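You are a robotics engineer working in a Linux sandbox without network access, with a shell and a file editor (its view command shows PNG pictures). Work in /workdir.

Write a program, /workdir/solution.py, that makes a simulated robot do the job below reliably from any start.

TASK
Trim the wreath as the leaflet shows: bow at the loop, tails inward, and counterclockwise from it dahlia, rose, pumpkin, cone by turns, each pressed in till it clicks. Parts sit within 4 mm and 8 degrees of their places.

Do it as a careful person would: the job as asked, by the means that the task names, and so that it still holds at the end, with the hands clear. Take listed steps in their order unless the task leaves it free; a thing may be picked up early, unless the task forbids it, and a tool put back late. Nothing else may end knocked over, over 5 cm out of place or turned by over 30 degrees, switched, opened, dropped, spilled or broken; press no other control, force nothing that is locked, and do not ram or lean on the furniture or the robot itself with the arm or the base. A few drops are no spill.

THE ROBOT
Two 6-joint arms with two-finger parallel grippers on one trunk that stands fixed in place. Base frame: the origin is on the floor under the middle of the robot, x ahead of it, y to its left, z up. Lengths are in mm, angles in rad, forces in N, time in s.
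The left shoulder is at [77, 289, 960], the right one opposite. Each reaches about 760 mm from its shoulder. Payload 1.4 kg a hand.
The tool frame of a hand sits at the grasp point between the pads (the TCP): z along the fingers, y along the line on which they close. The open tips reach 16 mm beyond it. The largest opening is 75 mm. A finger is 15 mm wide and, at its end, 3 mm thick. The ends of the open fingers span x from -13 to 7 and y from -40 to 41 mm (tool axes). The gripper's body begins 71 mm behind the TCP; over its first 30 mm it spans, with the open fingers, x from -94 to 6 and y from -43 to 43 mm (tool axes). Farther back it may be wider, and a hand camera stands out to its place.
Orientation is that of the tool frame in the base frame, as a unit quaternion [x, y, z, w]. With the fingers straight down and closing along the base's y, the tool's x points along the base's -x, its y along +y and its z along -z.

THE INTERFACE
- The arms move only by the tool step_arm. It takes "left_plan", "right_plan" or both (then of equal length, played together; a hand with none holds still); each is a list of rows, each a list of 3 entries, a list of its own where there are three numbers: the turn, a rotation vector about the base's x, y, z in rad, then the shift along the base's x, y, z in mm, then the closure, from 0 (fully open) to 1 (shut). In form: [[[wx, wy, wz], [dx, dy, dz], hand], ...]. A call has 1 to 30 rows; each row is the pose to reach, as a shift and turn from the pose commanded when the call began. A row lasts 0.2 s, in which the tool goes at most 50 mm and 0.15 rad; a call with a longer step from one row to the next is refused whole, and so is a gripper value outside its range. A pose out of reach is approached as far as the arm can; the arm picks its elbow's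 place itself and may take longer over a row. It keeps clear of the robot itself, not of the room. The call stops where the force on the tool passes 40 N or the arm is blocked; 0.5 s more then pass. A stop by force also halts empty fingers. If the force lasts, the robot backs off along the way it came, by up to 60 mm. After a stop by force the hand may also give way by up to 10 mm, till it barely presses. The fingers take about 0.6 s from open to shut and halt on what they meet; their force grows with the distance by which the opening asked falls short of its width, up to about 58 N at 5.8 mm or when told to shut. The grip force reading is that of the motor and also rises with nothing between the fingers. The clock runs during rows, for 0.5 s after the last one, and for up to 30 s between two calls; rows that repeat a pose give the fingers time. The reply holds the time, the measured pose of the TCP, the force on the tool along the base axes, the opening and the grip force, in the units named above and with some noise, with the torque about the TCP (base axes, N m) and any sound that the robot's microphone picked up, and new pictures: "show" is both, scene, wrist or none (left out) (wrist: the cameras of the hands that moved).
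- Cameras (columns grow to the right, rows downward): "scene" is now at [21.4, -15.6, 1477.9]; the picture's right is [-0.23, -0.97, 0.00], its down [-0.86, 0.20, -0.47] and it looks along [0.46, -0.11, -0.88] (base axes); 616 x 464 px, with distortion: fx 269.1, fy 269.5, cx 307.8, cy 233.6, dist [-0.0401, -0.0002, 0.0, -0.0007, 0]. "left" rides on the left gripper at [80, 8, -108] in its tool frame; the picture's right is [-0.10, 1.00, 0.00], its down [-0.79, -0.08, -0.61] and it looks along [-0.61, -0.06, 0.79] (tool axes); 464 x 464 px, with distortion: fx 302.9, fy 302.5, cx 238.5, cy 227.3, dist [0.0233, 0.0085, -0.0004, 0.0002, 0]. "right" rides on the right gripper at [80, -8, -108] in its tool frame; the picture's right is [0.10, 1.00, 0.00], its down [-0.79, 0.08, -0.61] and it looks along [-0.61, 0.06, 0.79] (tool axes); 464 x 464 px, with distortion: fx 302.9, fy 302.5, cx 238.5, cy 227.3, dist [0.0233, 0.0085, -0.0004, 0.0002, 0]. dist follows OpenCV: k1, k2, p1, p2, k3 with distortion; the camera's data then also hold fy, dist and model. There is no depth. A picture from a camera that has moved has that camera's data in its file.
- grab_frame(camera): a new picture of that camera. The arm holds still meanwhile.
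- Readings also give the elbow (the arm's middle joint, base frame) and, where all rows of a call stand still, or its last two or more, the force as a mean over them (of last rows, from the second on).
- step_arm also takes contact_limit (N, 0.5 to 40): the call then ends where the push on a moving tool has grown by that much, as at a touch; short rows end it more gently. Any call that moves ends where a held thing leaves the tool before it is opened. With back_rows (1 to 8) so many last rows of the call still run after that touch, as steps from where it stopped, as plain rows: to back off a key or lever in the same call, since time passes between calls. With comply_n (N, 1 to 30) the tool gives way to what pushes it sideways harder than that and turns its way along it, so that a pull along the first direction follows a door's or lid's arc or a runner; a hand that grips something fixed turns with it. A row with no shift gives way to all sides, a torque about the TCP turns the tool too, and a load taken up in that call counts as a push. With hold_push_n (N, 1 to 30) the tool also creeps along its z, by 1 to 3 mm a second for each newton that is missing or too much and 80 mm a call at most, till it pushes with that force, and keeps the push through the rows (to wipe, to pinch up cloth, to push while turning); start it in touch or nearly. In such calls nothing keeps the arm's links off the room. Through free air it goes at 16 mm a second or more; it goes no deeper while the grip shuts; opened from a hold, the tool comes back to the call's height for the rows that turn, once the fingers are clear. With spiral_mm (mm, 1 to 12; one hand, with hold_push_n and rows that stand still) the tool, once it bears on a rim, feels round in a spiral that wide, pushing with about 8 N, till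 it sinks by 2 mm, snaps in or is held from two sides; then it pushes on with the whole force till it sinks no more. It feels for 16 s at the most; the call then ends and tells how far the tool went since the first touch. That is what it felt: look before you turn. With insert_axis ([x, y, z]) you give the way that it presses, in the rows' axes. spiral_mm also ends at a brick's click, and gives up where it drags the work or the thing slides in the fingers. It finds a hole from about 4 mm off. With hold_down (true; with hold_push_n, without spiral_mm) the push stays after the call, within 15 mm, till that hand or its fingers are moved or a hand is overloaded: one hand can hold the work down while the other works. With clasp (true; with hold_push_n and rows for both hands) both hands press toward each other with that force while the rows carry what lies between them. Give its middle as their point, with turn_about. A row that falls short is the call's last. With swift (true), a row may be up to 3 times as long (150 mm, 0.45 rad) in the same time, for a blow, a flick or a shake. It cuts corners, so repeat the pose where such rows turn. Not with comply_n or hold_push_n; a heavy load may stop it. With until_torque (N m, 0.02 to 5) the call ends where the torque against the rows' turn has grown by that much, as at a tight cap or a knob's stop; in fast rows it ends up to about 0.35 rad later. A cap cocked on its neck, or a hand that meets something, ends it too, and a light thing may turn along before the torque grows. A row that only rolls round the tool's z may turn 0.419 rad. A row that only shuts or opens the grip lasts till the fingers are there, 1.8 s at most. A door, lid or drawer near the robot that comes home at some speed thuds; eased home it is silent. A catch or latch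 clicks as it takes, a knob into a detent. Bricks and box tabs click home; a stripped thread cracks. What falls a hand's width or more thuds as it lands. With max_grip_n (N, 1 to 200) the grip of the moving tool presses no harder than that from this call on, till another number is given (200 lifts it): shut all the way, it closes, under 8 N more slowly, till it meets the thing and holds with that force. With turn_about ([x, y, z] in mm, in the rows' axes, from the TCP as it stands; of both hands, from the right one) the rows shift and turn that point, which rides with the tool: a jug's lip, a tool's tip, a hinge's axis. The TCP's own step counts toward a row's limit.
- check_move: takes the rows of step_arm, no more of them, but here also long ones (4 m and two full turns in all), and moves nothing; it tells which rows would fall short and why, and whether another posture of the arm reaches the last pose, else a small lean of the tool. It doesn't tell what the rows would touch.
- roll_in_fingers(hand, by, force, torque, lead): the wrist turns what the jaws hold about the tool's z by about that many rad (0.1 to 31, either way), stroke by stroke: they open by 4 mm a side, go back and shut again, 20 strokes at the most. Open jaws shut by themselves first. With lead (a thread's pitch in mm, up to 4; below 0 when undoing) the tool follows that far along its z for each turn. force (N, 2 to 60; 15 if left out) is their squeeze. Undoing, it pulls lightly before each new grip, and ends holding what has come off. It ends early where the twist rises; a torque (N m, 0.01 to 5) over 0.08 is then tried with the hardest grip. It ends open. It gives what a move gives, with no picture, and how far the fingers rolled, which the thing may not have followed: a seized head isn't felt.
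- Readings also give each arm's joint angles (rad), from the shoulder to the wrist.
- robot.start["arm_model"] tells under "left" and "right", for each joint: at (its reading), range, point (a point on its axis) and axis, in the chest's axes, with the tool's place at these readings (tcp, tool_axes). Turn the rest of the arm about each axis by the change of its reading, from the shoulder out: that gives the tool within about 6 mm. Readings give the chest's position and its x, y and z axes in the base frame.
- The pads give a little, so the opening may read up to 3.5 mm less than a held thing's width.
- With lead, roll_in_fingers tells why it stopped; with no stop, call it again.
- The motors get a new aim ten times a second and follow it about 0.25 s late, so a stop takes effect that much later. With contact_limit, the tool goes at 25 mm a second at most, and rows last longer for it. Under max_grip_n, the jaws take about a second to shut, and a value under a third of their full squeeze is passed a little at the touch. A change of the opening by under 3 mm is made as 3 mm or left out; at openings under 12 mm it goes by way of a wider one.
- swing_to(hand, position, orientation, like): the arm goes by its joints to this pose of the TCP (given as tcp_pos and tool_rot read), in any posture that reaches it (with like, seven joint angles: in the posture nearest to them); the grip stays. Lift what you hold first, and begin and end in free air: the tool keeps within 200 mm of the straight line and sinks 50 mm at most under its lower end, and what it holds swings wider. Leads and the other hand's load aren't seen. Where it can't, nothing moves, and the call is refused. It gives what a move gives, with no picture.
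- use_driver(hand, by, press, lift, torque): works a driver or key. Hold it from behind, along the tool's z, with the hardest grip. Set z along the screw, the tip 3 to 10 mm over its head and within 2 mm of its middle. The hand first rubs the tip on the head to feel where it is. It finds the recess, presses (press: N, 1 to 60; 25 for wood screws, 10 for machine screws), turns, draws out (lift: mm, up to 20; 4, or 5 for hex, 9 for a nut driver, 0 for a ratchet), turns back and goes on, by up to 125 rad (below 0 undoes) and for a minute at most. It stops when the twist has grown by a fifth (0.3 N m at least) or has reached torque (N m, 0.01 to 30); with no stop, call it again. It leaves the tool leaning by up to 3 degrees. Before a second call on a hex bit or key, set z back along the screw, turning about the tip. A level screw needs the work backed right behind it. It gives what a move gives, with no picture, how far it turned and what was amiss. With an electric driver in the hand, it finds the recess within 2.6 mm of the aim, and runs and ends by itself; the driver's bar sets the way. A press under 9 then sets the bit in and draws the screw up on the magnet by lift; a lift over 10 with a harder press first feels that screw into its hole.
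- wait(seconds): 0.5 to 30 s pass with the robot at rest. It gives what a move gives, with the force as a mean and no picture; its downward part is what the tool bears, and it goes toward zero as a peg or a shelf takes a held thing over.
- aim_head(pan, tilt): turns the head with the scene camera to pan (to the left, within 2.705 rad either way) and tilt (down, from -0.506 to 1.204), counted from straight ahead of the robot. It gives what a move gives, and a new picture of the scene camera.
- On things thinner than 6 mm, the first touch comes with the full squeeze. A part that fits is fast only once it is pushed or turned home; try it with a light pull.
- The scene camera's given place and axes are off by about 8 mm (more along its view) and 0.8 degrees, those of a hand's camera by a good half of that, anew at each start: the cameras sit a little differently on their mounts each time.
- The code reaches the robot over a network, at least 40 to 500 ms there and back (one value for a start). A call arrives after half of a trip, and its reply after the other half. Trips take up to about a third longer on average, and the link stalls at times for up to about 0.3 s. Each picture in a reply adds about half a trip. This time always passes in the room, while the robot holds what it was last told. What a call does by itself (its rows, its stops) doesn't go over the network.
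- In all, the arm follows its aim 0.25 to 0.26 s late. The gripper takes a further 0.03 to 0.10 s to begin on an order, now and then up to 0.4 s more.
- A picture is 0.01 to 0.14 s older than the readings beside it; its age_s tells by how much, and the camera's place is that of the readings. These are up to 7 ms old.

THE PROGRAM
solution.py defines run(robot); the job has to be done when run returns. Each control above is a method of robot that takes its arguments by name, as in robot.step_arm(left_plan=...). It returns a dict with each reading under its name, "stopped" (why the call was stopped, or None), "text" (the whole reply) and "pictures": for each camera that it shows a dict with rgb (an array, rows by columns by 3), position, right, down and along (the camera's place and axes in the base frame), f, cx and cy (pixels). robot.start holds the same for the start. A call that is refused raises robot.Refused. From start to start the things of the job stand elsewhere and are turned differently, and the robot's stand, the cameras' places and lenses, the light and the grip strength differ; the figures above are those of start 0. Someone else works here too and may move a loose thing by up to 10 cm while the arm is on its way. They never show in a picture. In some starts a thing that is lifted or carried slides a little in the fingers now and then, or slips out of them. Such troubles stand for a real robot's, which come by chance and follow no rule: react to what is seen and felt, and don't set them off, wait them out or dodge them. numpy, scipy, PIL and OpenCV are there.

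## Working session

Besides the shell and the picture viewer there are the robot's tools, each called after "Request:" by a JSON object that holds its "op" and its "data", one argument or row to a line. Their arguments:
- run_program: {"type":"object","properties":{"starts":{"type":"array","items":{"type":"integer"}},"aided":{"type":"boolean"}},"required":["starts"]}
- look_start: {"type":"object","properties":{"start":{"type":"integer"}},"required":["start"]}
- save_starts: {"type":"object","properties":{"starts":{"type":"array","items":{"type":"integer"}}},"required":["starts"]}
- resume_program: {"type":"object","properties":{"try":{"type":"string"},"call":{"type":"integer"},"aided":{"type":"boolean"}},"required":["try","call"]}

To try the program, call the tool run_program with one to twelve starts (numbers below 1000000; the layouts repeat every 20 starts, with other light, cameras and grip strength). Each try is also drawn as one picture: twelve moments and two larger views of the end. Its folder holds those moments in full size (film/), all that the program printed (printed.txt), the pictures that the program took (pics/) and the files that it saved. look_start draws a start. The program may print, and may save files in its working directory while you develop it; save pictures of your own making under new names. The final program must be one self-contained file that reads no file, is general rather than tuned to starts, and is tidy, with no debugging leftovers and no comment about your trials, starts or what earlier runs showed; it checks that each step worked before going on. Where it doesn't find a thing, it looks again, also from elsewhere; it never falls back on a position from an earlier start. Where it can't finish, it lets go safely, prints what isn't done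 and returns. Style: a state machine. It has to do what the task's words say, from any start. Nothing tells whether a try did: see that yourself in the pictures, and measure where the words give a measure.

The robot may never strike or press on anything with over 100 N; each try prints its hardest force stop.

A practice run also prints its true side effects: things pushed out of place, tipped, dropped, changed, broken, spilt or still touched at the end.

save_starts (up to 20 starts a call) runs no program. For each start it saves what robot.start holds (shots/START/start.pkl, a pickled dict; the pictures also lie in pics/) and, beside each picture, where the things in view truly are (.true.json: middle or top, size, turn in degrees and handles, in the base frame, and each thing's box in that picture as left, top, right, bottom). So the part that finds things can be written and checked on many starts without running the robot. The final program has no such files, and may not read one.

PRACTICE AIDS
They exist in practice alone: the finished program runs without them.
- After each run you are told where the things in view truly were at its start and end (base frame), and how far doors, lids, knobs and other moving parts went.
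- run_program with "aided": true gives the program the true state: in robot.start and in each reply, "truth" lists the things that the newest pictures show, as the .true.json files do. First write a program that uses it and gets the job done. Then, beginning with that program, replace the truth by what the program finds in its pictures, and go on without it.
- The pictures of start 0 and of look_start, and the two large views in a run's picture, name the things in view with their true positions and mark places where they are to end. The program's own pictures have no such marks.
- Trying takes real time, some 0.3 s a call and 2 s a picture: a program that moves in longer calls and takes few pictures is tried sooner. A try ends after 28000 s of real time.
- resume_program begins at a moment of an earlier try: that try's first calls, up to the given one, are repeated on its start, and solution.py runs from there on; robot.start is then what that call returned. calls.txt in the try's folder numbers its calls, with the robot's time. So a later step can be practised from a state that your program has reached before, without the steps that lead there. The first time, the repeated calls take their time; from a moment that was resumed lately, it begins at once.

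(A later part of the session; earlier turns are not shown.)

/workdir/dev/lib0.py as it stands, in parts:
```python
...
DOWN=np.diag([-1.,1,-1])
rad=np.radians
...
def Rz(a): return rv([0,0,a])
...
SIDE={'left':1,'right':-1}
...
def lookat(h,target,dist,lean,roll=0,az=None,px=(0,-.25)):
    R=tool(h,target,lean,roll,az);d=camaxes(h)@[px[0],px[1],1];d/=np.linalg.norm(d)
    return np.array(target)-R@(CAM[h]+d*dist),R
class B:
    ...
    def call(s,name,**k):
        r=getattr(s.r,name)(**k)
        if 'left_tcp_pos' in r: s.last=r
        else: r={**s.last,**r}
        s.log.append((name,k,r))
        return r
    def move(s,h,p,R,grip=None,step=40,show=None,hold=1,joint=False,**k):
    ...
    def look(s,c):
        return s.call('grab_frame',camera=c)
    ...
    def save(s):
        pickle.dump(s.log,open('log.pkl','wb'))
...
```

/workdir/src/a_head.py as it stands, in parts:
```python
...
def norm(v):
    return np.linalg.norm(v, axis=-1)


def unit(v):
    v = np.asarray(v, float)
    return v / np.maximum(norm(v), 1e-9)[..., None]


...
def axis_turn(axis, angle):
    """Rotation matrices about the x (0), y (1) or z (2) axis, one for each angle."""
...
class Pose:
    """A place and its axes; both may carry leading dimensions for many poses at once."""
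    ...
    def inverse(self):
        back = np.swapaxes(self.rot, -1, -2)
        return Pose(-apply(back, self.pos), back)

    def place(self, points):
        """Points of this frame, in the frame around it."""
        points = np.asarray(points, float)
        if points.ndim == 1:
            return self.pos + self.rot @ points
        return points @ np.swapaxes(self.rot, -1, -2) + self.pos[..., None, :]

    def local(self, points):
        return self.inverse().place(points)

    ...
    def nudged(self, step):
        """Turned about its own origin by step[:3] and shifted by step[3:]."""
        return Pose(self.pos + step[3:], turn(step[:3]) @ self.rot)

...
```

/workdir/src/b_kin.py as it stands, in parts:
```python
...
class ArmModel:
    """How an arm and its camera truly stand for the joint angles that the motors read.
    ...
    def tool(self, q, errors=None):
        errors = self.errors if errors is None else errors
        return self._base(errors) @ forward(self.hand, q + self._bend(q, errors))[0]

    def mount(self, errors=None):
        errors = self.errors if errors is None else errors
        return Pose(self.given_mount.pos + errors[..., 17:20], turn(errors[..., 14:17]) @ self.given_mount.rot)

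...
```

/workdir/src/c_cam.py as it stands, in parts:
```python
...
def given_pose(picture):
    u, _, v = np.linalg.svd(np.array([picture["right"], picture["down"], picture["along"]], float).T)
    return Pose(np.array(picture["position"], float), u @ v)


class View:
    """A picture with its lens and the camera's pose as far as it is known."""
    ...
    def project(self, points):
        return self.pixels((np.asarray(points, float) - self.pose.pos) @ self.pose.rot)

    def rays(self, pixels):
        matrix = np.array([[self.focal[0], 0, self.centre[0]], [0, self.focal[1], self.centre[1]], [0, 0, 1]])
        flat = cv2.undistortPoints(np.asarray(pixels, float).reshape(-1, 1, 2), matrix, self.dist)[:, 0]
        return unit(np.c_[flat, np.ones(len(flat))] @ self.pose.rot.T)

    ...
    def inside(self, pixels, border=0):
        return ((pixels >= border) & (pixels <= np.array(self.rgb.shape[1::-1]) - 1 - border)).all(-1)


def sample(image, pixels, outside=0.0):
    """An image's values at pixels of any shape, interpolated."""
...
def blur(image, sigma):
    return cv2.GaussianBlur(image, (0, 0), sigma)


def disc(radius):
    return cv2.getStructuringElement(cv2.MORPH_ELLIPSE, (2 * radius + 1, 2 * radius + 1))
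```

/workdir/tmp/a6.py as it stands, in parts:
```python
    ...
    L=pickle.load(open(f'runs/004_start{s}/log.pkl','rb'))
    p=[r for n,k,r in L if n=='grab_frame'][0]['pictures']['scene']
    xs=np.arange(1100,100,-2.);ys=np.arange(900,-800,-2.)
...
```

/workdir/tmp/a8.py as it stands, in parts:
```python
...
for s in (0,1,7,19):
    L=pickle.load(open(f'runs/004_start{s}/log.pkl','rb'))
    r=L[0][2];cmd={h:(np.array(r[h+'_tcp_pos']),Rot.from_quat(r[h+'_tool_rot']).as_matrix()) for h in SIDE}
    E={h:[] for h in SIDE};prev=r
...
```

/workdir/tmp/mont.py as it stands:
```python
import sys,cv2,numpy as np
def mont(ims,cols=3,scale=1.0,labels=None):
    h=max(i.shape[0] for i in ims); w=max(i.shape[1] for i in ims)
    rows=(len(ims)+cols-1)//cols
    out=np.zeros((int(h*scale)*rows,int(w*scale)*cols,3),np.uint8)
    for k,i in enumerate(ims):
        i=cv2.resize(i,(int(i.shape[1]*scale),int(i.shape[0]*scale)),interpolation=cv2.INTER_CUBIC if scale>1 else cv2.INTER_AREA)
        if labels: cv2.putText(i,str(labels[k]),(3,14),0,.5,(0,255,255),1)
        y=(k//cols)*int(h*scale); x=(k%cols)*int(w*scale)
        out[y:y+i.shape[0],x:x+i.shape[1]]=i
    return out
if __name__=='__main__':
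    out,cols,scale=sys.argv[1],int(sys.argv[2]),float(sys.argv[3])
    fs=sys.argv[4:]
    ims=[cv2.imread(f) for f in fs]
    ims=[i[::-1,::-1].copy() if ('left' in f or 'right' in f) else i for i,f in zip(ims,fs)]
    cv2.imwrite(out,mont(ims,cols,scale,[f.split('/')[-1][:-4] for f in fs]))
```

View /workdir/tmp/m.png

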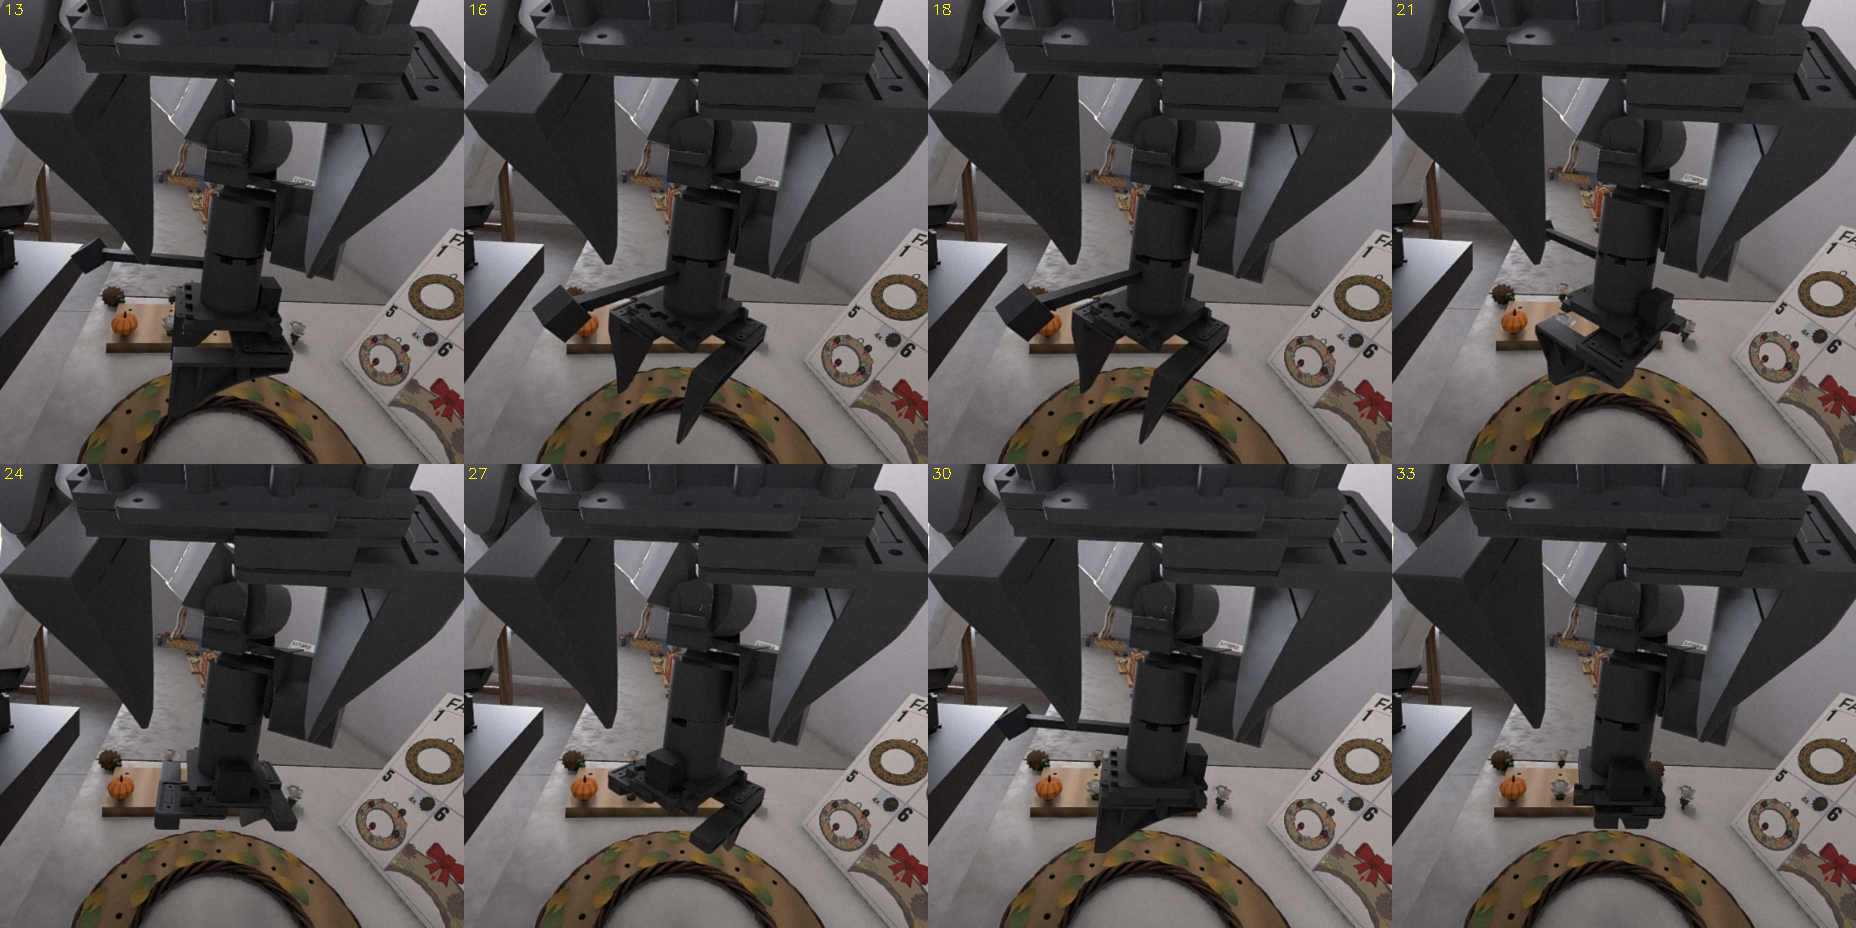

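```bash
cd /workdir; cat > src/e_boards.py <<'E'
# ---------------------------------------------------------------- ring, racks and calibration

RING_INNER, RING_OUTER = 94.0, 166.0
HOLE_ANGLES = rad(np.r_[0.0, np.linspace(31.0, 329.0, 16)])
HOLE_RADII = np.r_[130.0, [142.0, 118.0] * 8]
RING_HOLES = np.c_[HOLE_RADII * np.cos(HOLE_ANGLES), HOLE_RADII * np.sin(HOLE_ANGLES)]
RACK_HOLES = np.array(list(itertools.product([-120.0, -40.0, 40.0, 120.0], [-40.0, 40.0])))
RACK_HALF = np.array([147.0, 67.0])


@dataclass
class Board:
    """A flat wooden thing with a known pattern of holes; where is its x, y and yaw."""
    pattern: np.ndarray
    where: np.ndarray

    def pose(self, where=None):
        where = self.where if where is None else where
        return Pose(np.r_[where[:2], BOARD_Z], axis_turn(2, where[2]))

    def holes(self, where=None):
        return self.pose(where).place(np.c_[self.pattern, np.zeros(len(self.pattern))])


def find_holes(rgb):
    """Pixels of small dark spots that have plain wood all round them."""
    image = blur(rgb.astype(np.float32), 0.7)
    red = image[..., 0]
    dark = red < 0.6 * cv2.morphologyEx(red, cv2.MORPH_CLOSE, disc(15))
    count, labels, stats, _ = cv2.connectedComponentsWithStats(dark.astype(np.uint8))
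    found = []
    for label in range(1, count):
        x, y, w, h, area = stats[label]
        if area < 4 or max(w, h) > 36 or min(x, y) < 4 or x + w > rgb.shape[1] - 4 or y + h > rgb.shape[0] - 4:
            continue
        window = np.s_[y - 4:y + h + 4, x - 4:x + w + 4]
        spot = (labels[window] == label).astype(np.uint8)
        r, g, b = image[window][cv2.dilate(spot, disc(4)) > cv2.dilate(spot, disc(2))].T
        level = np.median(r)
        wooden = np.mean((r > 1.25 * b) & (r > 1.06 * g) & (r < 1.8 * g))
        if wooden < 0.9 or np.percentile(r, 8) < 0.78 * level or red[window].min() > 0.55 * level:
            continue
        weight = np.clip((0.9 - red[window] / level) / 0.4, 0, 1) * cv2.dilate(spot, disc(1))
        rows, columns = np.mgrid[window]
        found.append(np.array([(weight * columns).sum(), (weight * rows).sum()]) / weight.sum())
    return np.array(found).reshape(-1, 2)


def pose_slopes(view, pose, points):
    """Pixels of points seen from a camera pose, and how they change with a nudge of that pose."""
    pixels = view.pixels(pose.local(points))
    steps = np.diag([1e-4] * 3 + [1e-2] * 3)
    slopes = [(view.pixels(pose.nudged(step).local(points)) - pixels) / step.sum() for step in steps]
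    return pixels, np.stack(slopes, -1)


def match_holes(view, spots, holes, turn_spread, shift_spread):
    """Pairs dark spots with holes, letting the camera's pose be off by the given spreads.

    Returns the score, the spots' and the holes' indices and the pose that fits them.
    """
    best = (0.0, np.zeros(0, int), np.zeros(0, int), view.pose)
    if not len(spots):
        return best
    prior = np.diag(np.array([turn_spread] * 3 + [shift_spread] * 3) ** 2)
    expected, slopes = pose_slopes(view, view.pose, holes)
    slopes[~view.inside(expected, -80)] = 0
    doubt = np.sqrt(np.einsum("nij,jk,nik->n", slopes, prior, slopes) / 2) + 0.7
    for spot, hole in np.argwhere(norm(spots[:, None] - expected) < 3.0 * doubt):
        mine, theirs, step = [spot], [hole], np.zeros(6)
        now = expected
        for gate in (14.0, 10.0, 6.0, 4.0, 2.5, 2.5):
            a = slopes[theirs].reshape(-1, 6)
            miss = (spots[mine] - now[theirs]).ravel() + a @ step
            step = np.linalg.solve(a.T @ a / 0.25 + np.linalg.inv(prior), a.T @ miss / 0.25)
            now = view.pixels(view.pose.nudged(step).local(holes))
            distance = norm(spots[:, None] - now)
            mine = np.flatnonzero(distance.min(1) < gate)
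            theirs = distance.argmin(1)[mine]
            if not len(mine):
                break
        score = (1 - distance.min(1)[mine] / 4).sum() - 0.05 * (step ** 2 / np.diag(prior)).sum()
        if score > best[0]:
            best = (score, mine, theirs, view.pose.nudged(step))
    return best


class Calibration:
    """Fits the errors of both arms and the boards' places to all holes and fingertips seen."""

    def __init__(self, models, boards):
        self.models = models
        self.boards = boards
        self.first_places = np.concatenate([board.where for board in boards])
        self.sightings = []
        self.fingertips = {}

    def holes(self, places=None):
        places = [board.where for board in self.boards] if places is None else places.reshape(-1, 3)
        return np.concatenate([board.holes(where) for board, where in zip(self.boards, places)])

    def add(self, view):
        """Takes in a hand camera's picture; tells how many holes it showed."""
        taken = sum(seen.camera == view.camera for seen, _, _ in self.sightings)
        spread = (rad(3.0), 14.0) if taken < 3 else (rad(0.8), 5.0)
        spots = find_holes(view.rgb)
        score, mine, theirs, _ = match_holes(view, spots, self.holes(), *spread)
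        if score < (5.0 if taken < 3 else 2.5):
            return 0
        self.sightings.append((view, theirs, spots[mine]))
        self.solve()
        return len(mine)

    def _terms(self, view, indices, pixels, places):
        """Whitened misses of one picture and their slopes by the arm's errors and the boards' places."""
        model = self.models[view.camera]
        steps = np.diag(model.SPREAD * 1e-3)
        errors = model.errors + np.vstack([np.zeros(len(steps)), steps])
        holes = self.holes(places)[indices]
        cameras = model.tool(view.q, errors) @ model.mount(errors)
        seen = view.pixels(cameras.local(holes)).reshape(len(errors), -1)
        by_arm = ((seen[1:] - seen[0]) / np.diag(steps)[:, None]).T
        by_place = np.stack([view.pixels(cameras[0].local(self.holes(places + 1e-4 * e)[indices])).ravel() - seen[0]
                             for e in np.eye(len(places))], 1) / 1e-4
        wobble = by_arm[:, :6] * rad(0.06)
        white = np.linalg.inv(np.linalg.cholesky(0.3 ** 2 * np.eye(len(wobble)) + wobble @ wobble.T))
        return white @ (pixels.ravel() - seen[0]), white @ by_arm, white @ by_place

    def solve(self):
        size = len(ArmModel.PRIOR)
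        slots = {hand: np.arange(size) + size * i for i, hand in enumerate(HANDS)}
        mean = np.r_[ArmModel.PRIOR, ArmModel.PRIOR, self.first_places]
        spread = np.r_[ArmModel.SPREAD, ArmModel.SPREAD, [10.0, 10.0, rad(2.0)] * len(self.boards)]
        for step in range(3):
            places = np.concatenate([board.where for board in self.boards])
            state = np.concatenate([self.models[hand].errors for hand in HANDS] + [places])
            normal, pull = np.diag(spread ** -2), (mean - state) / spread ** 2
            for view, indices, pixels in self.sightings:
                miss, by_arm, by_place = self._terms(view, indices, pixels, places)
                trust = 1 / (1 + (miss / 3) ** 2) if step == 2 else np.ones(len(miss))
                columns = np.r_[slots[view.camera], 2 * size + np.arange(len(places))]
                slopes = np.c_[by_arm, by_place]
                normal[np.ix_(columns, columns)] += slopes.T @ (slopes * trust[:, None])
                pull[columns] += slopes.T @ (miss * trust)
            for hand, (view, points, pixels) in self.fingertips.items():
                seen, slopes = pose_slopes(view, self.models[hand].mount(), points)
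                slopes, columns = slopes.reshape(-1, 6) / 0.7, slots[hand][-6:]
                normal[np.ix_(columns, columns)] += slopes.T @ slopes
                pull[columns] += slopes.T @ (pixels - seen).ravel() / 0.7
            state = state + np.linalg.solve(normal, pull)
            for hand in HANDS:
                self.models[hand].errors = state[slots[hand]]
            for board, where in zip(self.boards, state[2 * size:].reshape(-1, 3)):
                board.where = where
E
cat > dev/build.py <<'E'
import glob,sys
def source(skip=()):
    return '\n\n'.join(open(f).read() for f in sorted(glob.glob('/workdir/src/*.py')) if f.split('/')[-1][0] not in skip)
if __name__=='__main__':
    s=source()
    for extra in sys.argv[1:]: s+='\n\n'+open(extra).read()
    open('/workdir/solution.py','w').write(s)
E
cat > dev/S.py <<'E'
import sys,glob,pickle,time,os
sys.path.insert(0,'/workdir/tmp')
for _f in sorted(glob.glob('/workdir/src/*.py')): exec(compile(open(_f).read(),_f,'exec'))
np.set_printoptions(precision=2,suppress=True,linewidth=170)
from mont import mont
def read_pose(r,h): return Pose(np.array(r[h+'_tcp_pos'],float),Rotation.from_quat(r[h+'_tool_rot']).as_matrix())
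def models_of(start): return {h:ArmModel(h,read_pose(start,h).inverse()@given_pose(start['pictures'][h])) for h in HANDS}
def true_ring(start):
    t=[t for t in start['truth'] if 'ring' in t['name']][0];a=rad(t['yaw']+90)
    return Board(RING_HOLES,np.array([t['centre'][0]-21*np.cos(a),t['centre'][1]-21*np.sin(a),a]))
def log_views(L,models):
    play={h:0. for h in HANDS};prev=L[0][2];out=[]
    for i,(n,k,r) in enumerate(L):
        for h in HANDS:
            dq=inverse(h,read_pose(r,h))[0]-inverse(h,read_pose(prev,h))[0];play[h]=np.clip(play[h]+dq,-ArmModel.BASE_PLAY,ArmModel.BASE_PLAY)
        prev=r
        for c,p in r.get('pictures',{}).items():
            if n=='grab_frame' and c!=k['camera']:continue
            v=View(c,p);v.call=i;v.r=r;v.qs={h:inverse(h,read_pose(r,h))-np.eye(6)[0]*play[h] for h in HANDS}
            if c in HANDS:
                v.q=inverse(c,v.pose@models[c].given_mount.inverse());v.q[0]-=play[c];v.opening=r[c+'_width']
            out.append(v)
    return out
def repose(v,models):
    if v.camera in HANDS: m=models[v.camera];v.tool=m.tool(v.q);v.pose=v.tool@m.mount()
def up(v): return (v.rgb[::-1,::-1,::-1] if v.camera!='scene' else v.rgb[...,::-1]).copy()
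E
cat > tmp/b1.py <<'E'
import sys;sys.path.insert(0,'dev')
from S import *
for f in ['runs/004_start0','runs/004_start1','runs/004_start7','runs/004_start19']:
    L=pickle.load(open(f+'/log.pkl','rb'));M=models_of(L[0][2]);ring=true_ring(L[0][2]);C=Calibration(M,[ring]);t=time.time()
    V=[v for v in log_views(L,M) if v.camera in HANDS and v.call>0];out=[]
    for v in V:
        repose(v,M);n=C.add(v)
        out.append(f'{n}:{np.sqrt(np.mean((v.project(C.holes()[C.sightings[-1][1]])-C.sightings[-1][2])**2)):.1f}' if n else '-')
    print(' '.join(out),time.time()-t)
    for h in HANDS:
        e=M[h].errors;q=inverse(h,read_pose(L[0][2],h))
        print(np.degrees(e[:9]),e[9:12],np.degrees(e[12:17]),e[17:],'tcp0',M[h].tool(q).pos-L[0][2][h+'_tcp_pos'])
    print(ring.where-C.first_places)
E
python3 tmp/b1.py
```

```text
8:16.4 11:2.8 9:0.4 8:0.5 11:0.3 10:0.5 10:0.5 11:0.6 12:0.2 13:0.5 8:0.4 9:0.8 13:0.8 14:0.3 14:0.2 7:0.4 11:12.4 12:4.9 10:2.8 9:0.6 10:0.3 14:0.8 10:0.3 13:0.2 9:0.3 9:0.6 14:0.6 14:0.1 12:0.2 11:0.3 15:0.3 13:0.3 3.4350202083587646
[-0.31  0.05 -0.2  -1.02 -3.34  3.64  0.03 -0.01  0.2 ] [-6.16  6.85 -0.8 ] [ 0.3  -0.72  0.38 -0.19 -0.14] [-2.32  3.41  2.7 ] tcp0 [-5.98 -5.49  1.98]
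[-0.36  0.16  0.47  2.75 -0.03 -0.82  0.04  0.02  0.25] [ 9.72 -1.39 -2.02] [ 0.14 -0.89 -0.52 -0.5  -0.08] [-0.56  3.09 -0.13] tcp0 [-2.33  5.86 -1.47]
[-2.48 -3.81 -0.01]
8:6.6 10:3.2 11:1.2 9:0.6 11:0.4 10:0.3 10:0.4 10:0.2 12:0.2 13:0.3 15:0.8 9:0.7 11:0.2 14:0.2 14:0.2 13:0.3 12:26.9 11:2.5 11:1.7 12:0.5 9:0.5 11:0.5 13:1.3 10:0.9 14:0.2 8:1.0 13:0.5 15:0.5 13:0.3 11:0.2 13:0.4 12:0.3 3.8943498134613037
[ 0.15 -0.02  0.39  0.27  0.01  2.57  0.01  0.03  0.23] [-2.72  1.44 -0.04] [ 0.12 -0.55  0.15 -0.35 -0.17] [1.3  5.75 0.63] tcp0 [-6.28 -0.24  0.41]
[ 0.04  0.29  0.29  4.32  0.22 -0.19  0.03  0.02  0.23] [11.11  0.33 -2.51] [ 0.04 -0.92  0.16 -0.26 -0.17] [ 1.46  7.44 -1.28] tcp0 [ -5.71 -10.17   1.16]
[-5.83 -1.3   0.  ]
7:5.9 10:3.4 10:0.4 11:0.5 10:0.3 10:0.3 11:0.4 10:0.4 12:0.2 12:0.2 14:0.3 7:0.3 9:0.4 15:0.2 13:0.1 11:0.7 11:13.6 13:2.6 13:0.8 10:0.9 12:3.4 11:1.0 16:0.9 9:1.3 14:1.8 16:0.4 13:1.0 14:0.7 15:0.7 14:0.5 9:0.7 7:1.8 4.157480001449585
[-0.17  0.12  0.07  0.37  0.19  0.43  0.02  0.01  0.2 ] [-2.66  0.5  -2.31] [ 0.13 -0.57 -0.1  -0.13 -0.04] [-2.34  1.38  6.75] tcp0 [-5.35 -0.3  -1.52]
[-0.34  0.44 -0.63  2.71 -1.85 -0.96  0.02 -0.06  0.22] [ 7.15 -3.31 -6.27] [-0.18 -0.3   0.15 -0.02 -0.  ] [ 4.13 -0.8  -6.09] tcp0 [-0.74 -5.36 -2.9 ]
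[-3.12  1.89  0.01]
10:9.7 13:2.1 12:0.5 13:0.4 13:0.4 14:0.1 7:0.2 12:0.3 11:0.3 12:0.6 14:0.3 10:0.3 10:0.3 15:0.2 12:0.2 14:0.2 12:22.2 12:0.6 11:1.0 10:0.5 8:0.3 10:0.6 10:0.2 9:0.7 14:1.3 11:0.3 12:0.4 9:0.4 14:0.6 15:0.2 13:0.5 13:0.3 4.755937814712524
[-0.03  0.16  0.22  0.24  1.51 -3.04  0.03  0.02  0.23] [ 3.6  -4.48  0.16] [ 0.12 -0.71 -0.02  0.23  0.07] [ 1.42 -0.69  0.09] tcp0 [-1.33  0.05  1.19]
[-0.    0.06 -0.26 -3.51 -1.82 -3.4   0.03 -0.01  0.19] [-8.48 -0.29  2.08] [-0.18 -0.43  0.   -0.12 -0.05] [-0.19 -0.35 -1.88] tcp0 [ 2.02 10.42  1.53]
[3.38 3.28 0.01]
```

```bash
cd /workdir; cat > solution.py <<'E'
import sys; sys.path.insert(0,'/workdir/dev')
from lib0 import *
def run(robot):
    b=B(robot)
    ring=[t for t in robot.start['truth'] if 'ring' in t['name']][0]['centre']
    c=np.array([ring[0]-21,ring[1],758.])
    def park(h):
        p=np.array([230,300*SIDE[h],1050.]);b.move(h,p,tool(h,p,20),joint=True)
    park('left');park('right')
    for h in ('left','right'):
        s=SIDE[h]
        for lean,roll,daz,dist in ((-5,0,0,330),(10,60,0,260),(-5,-60,0,260),(15,0,.9*s,250),(25,0,-.6*s,250),(20,-30*s,1.3*s,230)):
            az=np.arctan2(c[1]-300*SIDE[h],c[0]-60)+daz
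            p,R=lookat(h,c,dist,lean,roll,az)
            b.move(h,p,R,joint=True,hold=2,show='wrist')
        park(h)
    P=np.array([400.,60,900])
    def view(tgt,dist,lean,az):
        p,R=lookat('right',tgt,dist,lean,0,az,px=(0,-.3));return b.move('right',p,R,joint=True,hold=2,show='wrist')
    view([400,60,945],300,66,rad(70))
    for roll,g in ((-20,0.),(-65,0.),(25,0.),(70,0.),(115,0.),(-20,1.),(70,1.),(70,.5)):
        R=DOWN@Rz(rad(roll));p=P+R@[44,0,0]
        b.move('left',p,R,grip=g,joint=True,hold=3,show='wrist')
        b.look('right')
    park('right')
    b.move('left',[400,150,900],tool('left',[400,150,900],0),grip=0)
    R=tool('left',[480,60,850],25);b.move('left',[480,60,850],R)
    print('FINE')
    for ax in range(3):
      for d in (4,1,1,1,-1,-1,-1,-1,-2,2,2,-4,-.5,-.5,-.5,-.5):
        p0,R0=b.pose('left');v=[0,0,0];v[ax]=d
        b.call('step_arm',left_plan=[[[0,0,0],v,0.]])
        print(ax,d,b.pose('left')[0]-p0,b.last['left_wrist_force'])
      p0,R0=b.pose('left');b.call('wait',seconds=2);print('wait',b.pose('left')[0]-p0)
    b.save()
    print('\n'*40)
E
```

```text
(no output)
```

Request:
{"op": "run_program", "data": {
  "starts": [3],
  "aided": true
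}}

```text
start 3: the program ran to its end; ended at 156 s after 84 calls; force stops 0; side effects: none; picture: runs/006_start3/film.png
truly, at the start (base frame, mm): wreath ring middle [431.0, 20.0, 749.0], turned -90.0 degrees; dahlia pick middle [343.0, -342.0, 754.0], turned 83.0 degrees; rose pick middle [317.0, 412.0, 751.0], turned -111.0 degrees; cone pick middle [210.0, 319.0, 760.0], turned -146.0 degrees; dahlia pick middle [569.0, 294.0, 762.0], turned 12.0 degrees; rose pick middle [427.0, 416.0, 764.0], turned 178.0 degrees; pumpkin pick middle [343.0, -153.0, 762.0], turned 131.0 degrees; cone pick middle [275.0, -215.0, 781.0], turned -90.0 degrees; dahlia pick middle [564.0, -220.0, 752.0], turned -65.0 degrees; rose pick middle [438.0, 256.0, 770.0], turned -90.0 degrees; pumpkin pick middle [211.0, 262.0, 762.0], turned 103.0 degrees; cone pick middle [557.0, 412.0, 759.0], turned 16.0 degrees; dahlia pick middle [253.0, -389.0, 762.0], turned 53.0 degrees; rose pick middle [358.0, 256.0, 770.0], turned -90.0 degrees; cone pick middle [435.0, -295.0, 781.0], turned -90.0 degrees; ribbon bow middle [366.0, -425.0, 753.0], turned -27.0 degrees
truly, at the end (base frame, mm): wreath ring middle [431.0, 20.0, 749.0], turned -90.0 degrees; dahlia pick middle [343.0, -342.0, 754.0], turned 83.0 degrees; rose pick middle [317.0, 412.0, 751.0], turned -111.0 degrees; pumpkin pick middle [534.0, -450.0, 758.0], turned -43.0 degrees; cone pick middle [210.0, 319.0, 760.0], turned -146.0 degrees; dahlia pick middle [569.0, 294.0, 762.0], turned 12.0 degrees; pumpkin pick middle [343.0, -153.0, 762.0], turned 131.0 degrees; cone pick middle [275.0, -215.0, 781.0], turned -90.0 degrees; dahlia pick middle [564.0, -220.0, 752.0], turned -65.0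 degrees; rose pick middle [438.0, 256.0, 770.0], turned -90.0 degrees; pumpkin pick middle [211.0, 262.0, 762.0], turned 103.0 degrees; dahlia pick middle [253.0, -389.0, 762.0], turned 53.0 degrees; rose pick middle [358.0, 256.0, 770.0], turned -90.0 degrees; pumpkin pick middle [602.0, -279.0, 758.0], turned 98.0 degrees; cone pick middle [435.0, -295.0, 781.0], turned -90.0 degrees; ribbon bow middle [366.0, -425.0, 753.0], turned -27.0 degrees
unreachable left [385.6   45.69 955.9 ]
unreachable right [387.35  -7.24 955.9 ]
unreachable right [425.65   4.52 888.41]
FINE
0 4 [ 3.4 -1.3 -0.2] [-1.5, 0.6, 1.4]
0 1 [ 1.2 -0.3  0.8] [0.0, 0.7, 1.3]
0 1 [ 1.6  0.  -0.1] [-1.4, 0.3, -0.7]
0 1 [ 1.3 -1.  -0.1] [0.0, 0.3, 0.5]
0 -1 [0.  0.1 0.3] [-0.3, 0.1, -0.2]
0 -1 [-1.5 -0.1 -1.2] [1.4, 0.4, 0.8]
0 -1 [-1.9  1.1 -2. ] [1.2, -1.3, 0.1]
0 -1 [-0.6  0.1 -0.8] [1.1, -0.6, 0.4]
0 -2 [-1.9  0.5  0.6] [0.8, 0.6, -0.4]
0 2 [ 0.6 -0.1  0.3] [0.5, 0.8, -1.1]
0 2 [ 3.3 -1.1  3.1] [-1.5, -0.1, -0.7]
0 -4 [-4.2  0.6 -3.7] [1.5, -0.9, 0.3]
0 -0.5 [-0.8  0.6 -0.9] [0.4, 0.2, -0.1]
0 -0.5 [-1.1  0.6  0.1] [-0.2, 0.5, -0.8]
0 -0.5 [0. 0. 0.] [0.5, -0.1, -1.0]
0 -0.5 [-0.9 -0.8  0.5] [0.4, -0.1, 0.6]
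wait [ 0.  -0.1  0. ]
1 4 [-1.5  3.2 -1.3] [-0.1, 0.1, -0.1]
1 1 [-0.1  0.7  0.7] [0.4, -1.0, -0.3]
1 1 [ 0.7  1.3 -0.3] [-0.5, -0.3, 0.2]
1 1 [0.  0.6 0.2] [1.0, -0.7, -1.4]
1 -1 [ 0.1 -0.1  0.3] [-0.4, -0.2, -0.7]
1 -1 [ 0.7 -0.6  1. ] [0.1, 0.6, 0.1]
1 -1 [ 0.4 -0.6  0.5] [-0.6, 0.7, -0.8]
1 -1 [-0.3 -1.3  0.5] [-0.9, 0.1, -0.5]
1 -2 [-0.2 -1.4  0.4] [-0.1, 0.0, 0.4]
1 2 [0.8 1.  0.1] [-0.7, 1.5, 0.7]
1 2 [-0.3  1.5 -0.5] [0.1, -0.4, -0.2]
1 -4 [ 0.5 -2.5  1.9] [-0.5, 0.8, 0.0]
1 -0.5 [-0.1 -1.1  0.2] [-0.9, 0.4, -0.3]
1 -0.5 [ 0.   0.1 -0.1] [-1.0, 1.2, -0.9]
1 -0.5 [-0.3 -1.  -0.5] [-0.7, 0.0, 0.1]
1 -0.5 [0. 0. 0.] [-0.2, 1.4, -0.2]
wait [ 0.  -0.1  0. ]
2 4 [ 0.3 -0.1  1.9] [0.3, 0.1, 0.1]
2 1 [ 0.4 -0.1  1.3] [0.3, -0.1, -0.3]
2 1 [0.1 0.  0.9] [0.5, 0.9, -0.3]
2 1 [0.  0.  0.3] [1.8, -1.0, 0.5]
2 -1 [-0.1 -0.2 -0.3] [0.5, 0.6, 0.5]
2 -1 [-0.8  0.3 -0.9] [0.7, 1.0, -0.1]
2 -1 [-0.3  0.2 -0.9] [-0.3, -0.1, -0.2]
2 -1 [ 0.2 -0.7 -0.1] [-0.7, -0.2, -0.2]
2 -2 [ 0.2  0.3 -0.9] [-0.3, 0.0, -0.1]
2 2 [-0.2 -0.3  0.4] [1.8, -0.3, 0.0]
2 2 [-1.   0.4 -0.1] [-0.6, -0.5, -1.0]
2 -4 [ 1.4 -1.1  0.6] [1.8, -1.4, -0.2]
2 -0.5 [ 0.1  0.5 -0.3] [0.7, -0.3, -0.8]
2 -0.5 [-0.2 -0.2 -1.1] [-2.1, 0.8, 0.1]
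2 -0.5 [0.1 0.1 0.2] [-0.2, 0.3, 0.3]
2 -0.5 [ 0.4  0.  -0.1] [-0.2, 0.0, 0.8]
wait [-0.1  0.  -0.1]
```

```bash
cd /workdir; grep -v '^$' runs/006_start3/printed.txt | cut -c1-200;  python3 - <<'E'
import sys;sys.path.insert(0,'dev')
from S import *
L=pickle.load(open('runs/006_start3/log.pkl','rb'));M=models_of(L[0][2]);ring=true_ring(L[0][2]);C=Calibration(M,[ring])
V=[v for v in log_views(L,M) if v.camera in HANDS and v.call>0]
for v in V[:12]: repose(v,M);print(C.add(v),end=' ')
ims=[];lab=[]
for v in V[13:]:
    if v.camera=='right': ims.append(up(v)[150:,]);lab.append(v.call)
cv2.imwrite('tmp/m.png',mont(ims,4,1,lab))
E
```

```text
unreachable left [385.6   45.69 955.9 ]
unreachable right [387.35  -7.24 955.9 ]
unreachable right [425.65   4.52 888.41]
FINE
0 4 [ 3.4 -1.3 -0.2] [-1.5, 0.6, 1.4]
0 1 [ 1.2 -0.3  0.8] [0.0, 0.7, 1.3]
0 1 [ 1.6  0.  -0.1] [-1.4, 0.3, -0.7]
0 1 [ 1.3 -1.  -0.1] [0.0, 0.3, 0.5]
0 -1 [0.  0.1 0.3] [-0.3, 0.1, -0.2]
0 -1 [-1.5 -0.1 -1.2] [1.4, 0.4, 0.8]
0 -1 [-1.9  1.1 -2. ] [1.2, -1.3, 0.1]
0 -1 [-0.6  0.1 -0.8] [1.1, -0.6, 0.4]
0 -2 [-1.9  0.5  0.6] [0.8, 0.6, -0.4]
0 2 [ 0.6 -0.1  0.3] [0.5, 0.8, -1.1]
0 2 [ 3.3 -1.1  3.1] [-1.5, -0.1, -0.7]
0 -4 [-4.2  0.6 -3.7] [1.5, -0.9, 0.3]
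0 -0.5 [-0.8  0.6 -0.9] [0.4, 0.2, -0.1]
0 -0.5 [-1.1  0.6  0.1] [-0.2, 0.5, -0.8]
0 -0.5 [0. 0. 0.] [0.5, -0.1, -1.0]
0 -0.5 [-0.9 -0.8  0.5] [0.4, -0.1, 0.6]
wait [ 0.  -0.1  0. ]
1 4 [-1.5  3.2 -1.3] [-0.1, 0.1, -0.1]
1 1 [-0.1  0.7  0.7] [0.4, -1.0, -0.3]
1 1 [ 0.7  1.3 -0.3] [-0.5, -0.3, 0.2]
1 1 [0.  0.6 0.2] [1.0, -0.7, -1.4]
1 -1 [ 0.1 -0.1  0.3] [-0.4, -0.2, -0.7]
1 -1 [ 0.7 -0.6  1. ] [0.1, 0.6, 0.1]
1 -1 [ 0.4 -0.6  0.5] [-0.6, 0.7, -0.8]
1 -1 [-0.3 -1.3  0.5] [-0.9, 0.1, -0.5]
1 -2 [-0.2 -1.4  0.4] [-0.1, 0.0, 0.4]
1 2 [0.8 1.  0.1] [-0.7, 1.5, 0.7]
1 2 [-0.3  1.5 -0.5] [0.1, -0.4, -0.2]
1 -4 [ 0.5 -2.5  1.9] [-0.5, 0.8, 0.0]
1 -0.5 [-0.1 -1.1  0.2] [-0.9, 0.4, -0.3]
1 -0.5 [ 0.   0.1 -0.1] [-1.0, 1.2, -0.9]
1 -0.5 [-0.3 -1.  -0.5] [-0.7, 0.0, 0.1]
1 -0.5 [0. 0. 0.] [-0.2, 1.4, -0.2]
wait [ 0.  -0.1  0. ]
2 4 [ 0.3 -0.1  1.9] [0.3, 0.1, 0.1]
2 1 [ 0.4 -0.1  1.3] [0.3, -0.1, -0.3]
2 1 [0.1 0.  0.9] [0.5, 0.9, -0.3]
2 1 [0.  0.  0.3] [1.8, -1.0, 0.5]
2 -1 [-0.1 -0.2 -0.3] [0.5, 0.6, 0.5]
2 -1 [-0.8  0.3 -0.9] [0.7, 1.0, -0.1]
2 -1 [-0.3  0.2 -0.9] [-0.3, -0.1, -0.2]
2 -1 [ 0.2 -0.7 -0.1] [-0.7, -0.2, -0.2]
2 -2 [ 0.2  0.3 -0.9] [-0.3, 0.0, -0.1]
2 2 [-0.2 -0.3  0.4] [1.8, -0.3, 0.0]
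2 2 [-1.   0.4 -0.1] [-0.6, -0.5, -1.0]
2 -4 [ 1.4 -1.1  0.6] [1.8, -1.4, -0.2]
2 -0.5 [ 0.1  0.5 -0.3] [0.7, -0.3, -0.8]
2 -0.5 [-0.2 -0.2 -1.1] [-2.1, 0.8, 0.1]
2 -0.5 [0.1 0.1 0.2] [-0.2, 0.3, 0.3]
2 -0.5 [ 0.4  0.  -0.1] [-0.2, 0.0, 0.8]
wait [-0.1  0.  -0.1]
11 11 10 9 11 11 10 12 9 0 14 0 
```

View /workdir/tmp/m.png

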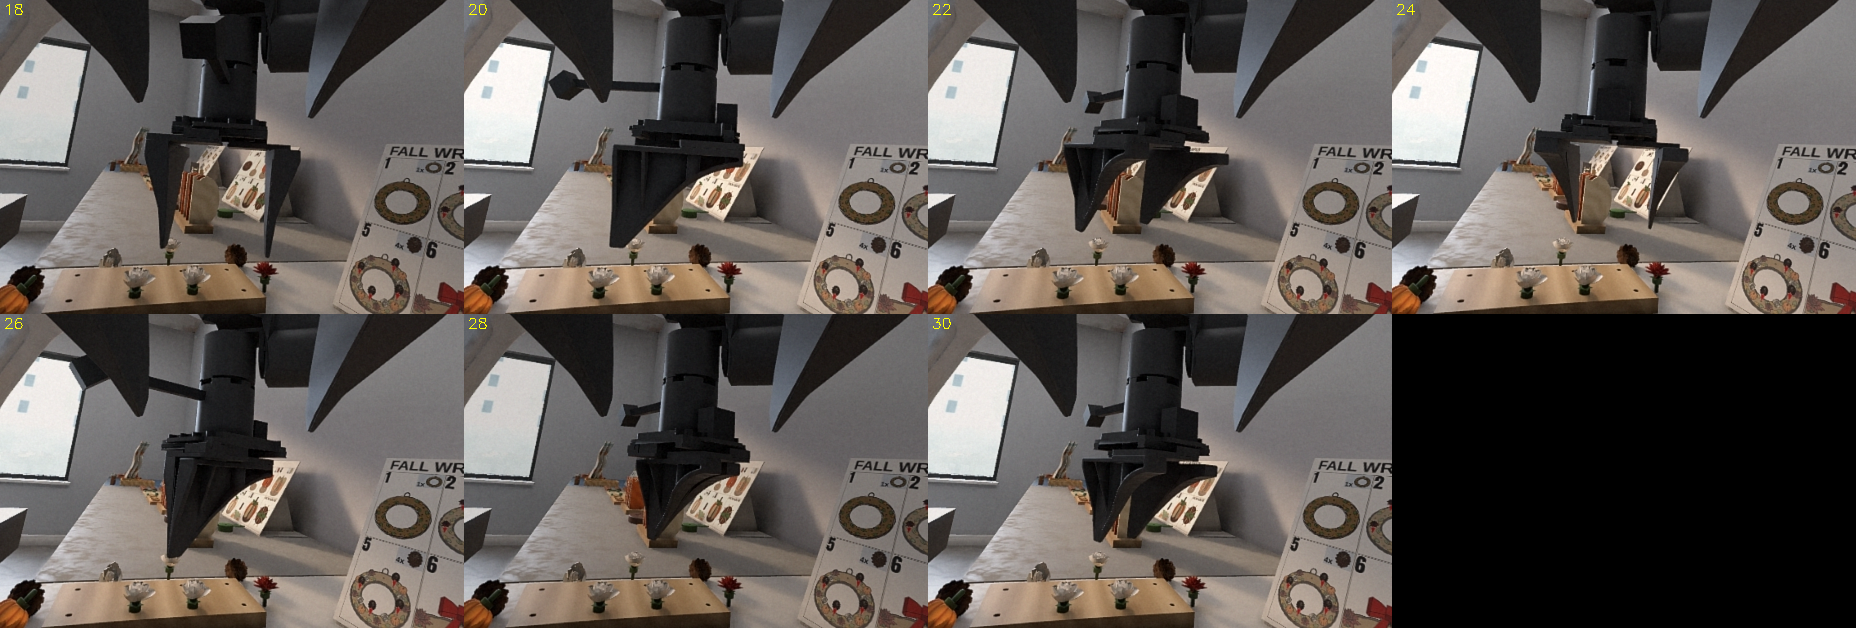

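```bash
cd /workdir; cat > tmp/b2.py <<'E'
import sys;sys.path.insert(0,'dev')
from S import *
L=pickle.load(open('runs/006_start3/log.pkl','rb'));M=models_of(L[0][2]);ring=true_ring(L[0][2]);C=Calibration(M,[ring])
V=[v for v in log_views(L,M) if v.camera in HANDS and v.call>0]
for v in V[:12]: repose(v,M);C.add(v)
for v in V: repose(v,M)
def rect(call,ax,val,r0,r1,z0=-200,z1=30,s=3.5):
    v=[v for v in V if v.call==call and v.camera=='right'][0];T=M['left'].tool(v.qs['left'])
    a=np.arange(r0,r1,1/s);z=np.arange(z0,z1,1/s);A,Z=np.meshgrid(a,z);P=np.zeros(A.shape+(3,));P[...,ax]=A;P[...,1-ax]=val;P[...,2]=Z
    im=sample(v.rgb,v.project(T.place(P.reshape(-1,3)))).reshape(P.shape)[...,::-1];im=(255*(im/255)**.55).astype(np.uint8)
    print(call,T.local(v.pose.pos))
    for g in range(-200,200,20):
        if r0<g<r1:x=int((g-r0)*s);im[::3,x]=(0,255,255);cv2.putText(im,str(g),(x-10,12),0,.4,(0,0,255))
        if z0<g<z1:y=int((g-z0)*s);im[y,::3]=(0,255,255);cv2.putText(im,str(g),(0,y),0,.4,(0,0,255))
    return im
cv2.imwrite('tmp/m.png',np.hstack([rect(20,0,-40,-110,110),rect(18,1,6,-85,85),rect(24,1,-80,-85,85)]))
E
python3 tmp/b2.py
```

```text
20 [ -67.02 -299.82  -55.47]
18 [254.63 -19.08 -49.71]
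24 [-342.27   22.4   -48.96]
```

View /workdir/tmp/m.png

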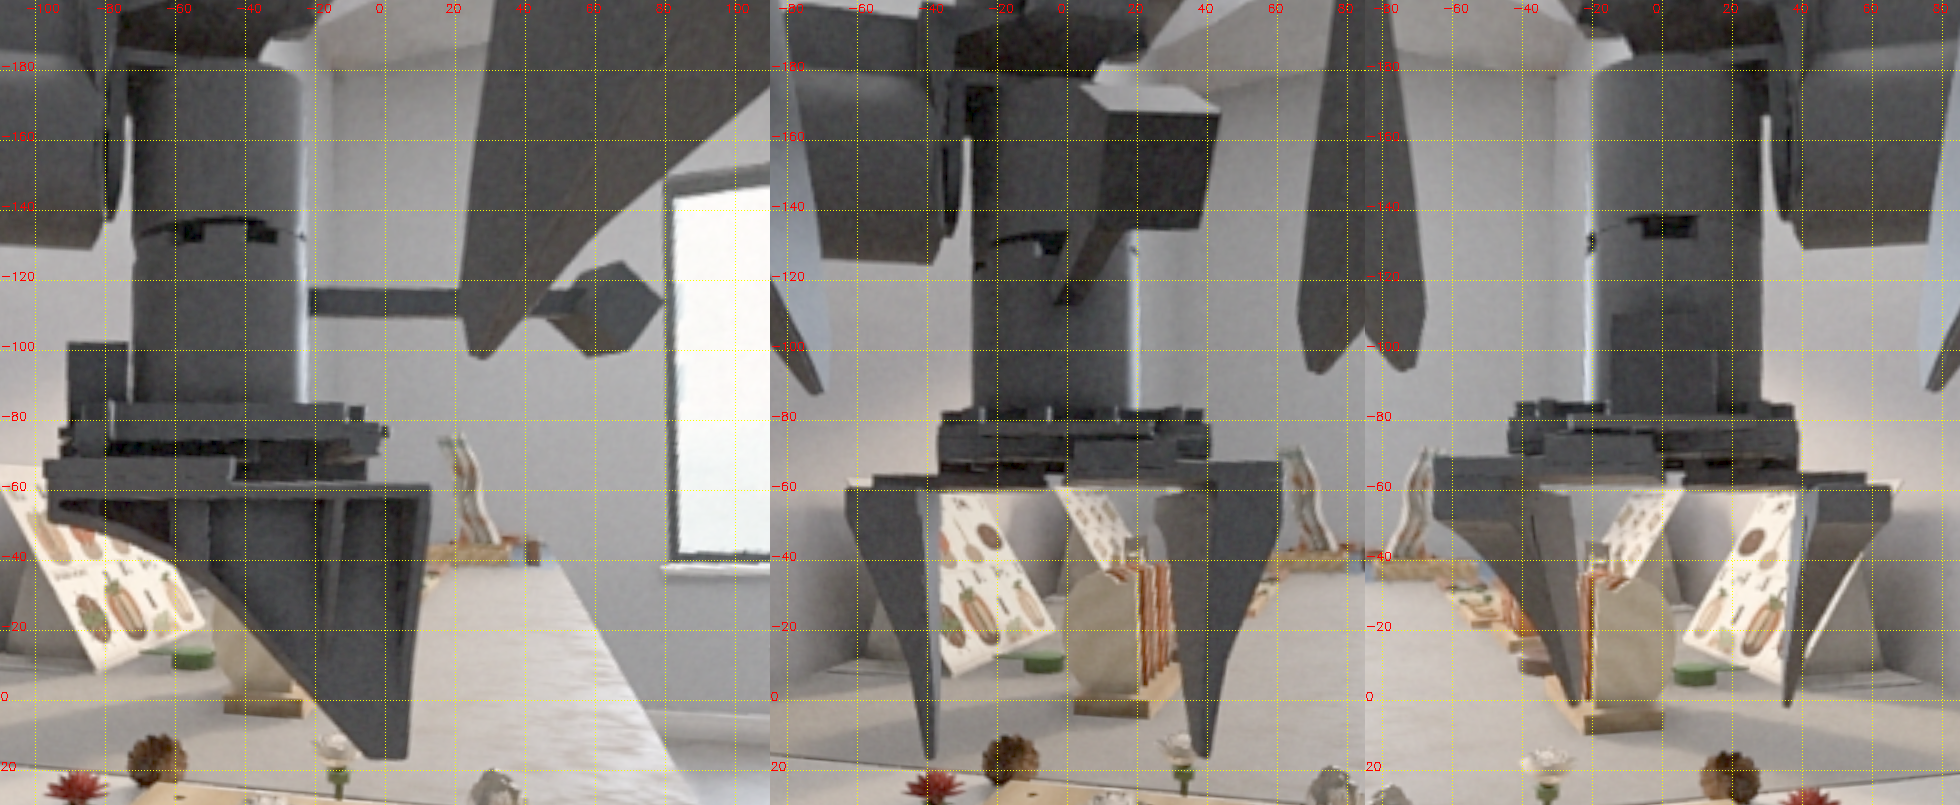

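```bash
cd /workdir
cat >> src/e_boards.py <<'E'


FINGERTIPS = np.array([[5.5, -38.8, 16.0], [5.5, 39.2, 16.0]])


def find_fingertips(views, mount):
    """Pixels of the open fingers' ends, from pictures in which only the background changes."""
    image = blur(np.max([view.rgb.max(2) for view in views], 0).astype(np.float32), 0.6)
    found = []
    for tip in FINGERTIPS:
        near, root = views[0].pixels(mount.local([tip, tip + [0.0, 3.0 * np.sign(tip[1]), -20.0]]))
        along = unit(near - root)
        steps = np.arange(-28.0, 28.0, 0.25)
        grid = near + steps[:, None, None] * along + steps[None, :, None] * [along[1], -along[0]]
        patch = sample(image, grid)
        dark = (patch < np.percentile(patch, [3, 50]).mean()).astype(np.uint8)
        _, labels = cv2.connectedComponents(dark)
        finger = labels == np.bincount(labels[0][dark[0] > 0], minlength=1).argmax()
        end = np.flatnonzero(finger.any(1)).max()
        if not dark[0].any() or end > len(steps) - 8:
            return None
        found.append(grid[max(end - 8, 0):end + 1][finger[max(end - 8, 0):end + 1]].mean(0))
    return np.array(found)
E
cat > tmp/b3.py <<'E'
import sys;sys.path.insert(0,'dev')
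from S import *
ims=[]
for f in ['runs/004_start0','runs/004_start1','runs/004_start7','runs/004_start19','runs/006_start3']:
    L=pickle.load(open(f+'/log.pkl','rb'));M=models_of(L[0][2]);ring=true_ring(L[0][2]);C=Calibration(M,[ring]);t=time.time()
    V=[v for v in log_views(L,M) if v.camera in HANDS and v.call>0]
    if '006' in f: V=V[:9]
    for v in V: repose(v,M);n=C.add(v)
    for h in HANDS:
        vs=[v for v in V if v.camera==h]
        a=find_fingertips(vs[:4],M[h].given_mount);b=find_fingertips(vs[-4:],M[h].given_mount)
        m=M[h].mount();v=vs[0];v.pose=m;r=v.rays(a);P=m.pos+r*((16-m.pos[2])/r[:,2])[:,None]
        print(f,h,(a-b).ravel(),P[:,:2].ravel(),'sep',norm(P[0]-P[1]).round(2),M[h].errors[17:],v.opening)
        im=np.max([v.rgb for v in vs[:4]],0)
        for u in a:
            c=sample(im,u+np.stack(np.meshgrid(*[np.arange(-20,20,.25)]*2),-1))[...,::-1].copy();cv2.circle(c,(80,80),2,(0,0,255),-1);ims.append(c)
cv2.imwrite('tmp/m.png',mont(ims,10))
E
python3 tmp/b3.py
```

```text
runs/004_start0 left [-0.01 -0.28 -0.45  0.04] [  4.3  -39.08   4.79  37.4 ] sep 76.48 [-2.32  3.41  2.7 ] 75.0
runs/004_start0 right [ 0.16  0.09 -0.01 -0.01] [  5.19 -38.78   4.92  38.94] sep 77.71 [-0.56  3.09 -0.13] 75.0
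runs/004_start1 left [-0.04  0.24  0.    0.02] [  4.43 -37.94   4.34  39.59] sep 77.52 [1.3  5.75 0.63] 74.9
runs/004_start1 right [ 0.22  0.18 -0.06  0.  ] [  5.34 -39.35   4.81  37.78] sep 77.13 [ 1.46  7.44 -1.28] 74.9
runs/004_start7 left [-0.15 -0.05 -0.09 -0.15] [  2.91 -39.44   2.3   39.16] sep 78.61 [-2.34  1.38  6.75] 75.1
runs/004_start7 right [ 0.14 -0.12  0.26  0.47] [  1.56 -39.38   1.64  40.74] sep 80.12 [ 4.13 -0.8  -6.09] 75.1
runs/004_start19 left [-0.2   0.12  0.06 -0.01] [  4.58 -37.52   3.53  39.97] sep 77.49 [ 1.42 -0.69  0.09] 75.1
runs/004_start19 right [-0.    0.19  0.2   0.1 ] [  5.73 -39.26   5.36  38.01] sep 77.27 [-0.19 -0.35 -1.88] 75.1
runs/006_start3 left [ 0.05  0.23  0.04 -0.01] [  3.62 -40.24   4.21  38.2 ] sep 78.44 [ 3.81  0.8  -0.75] 75.0
runs/006_start3 right [0. 0. 0. 0.] [ 16.19 -46.43   1.6   39.9 ] sep 87.55 [0.46 0.48 4.55] 75.0
```

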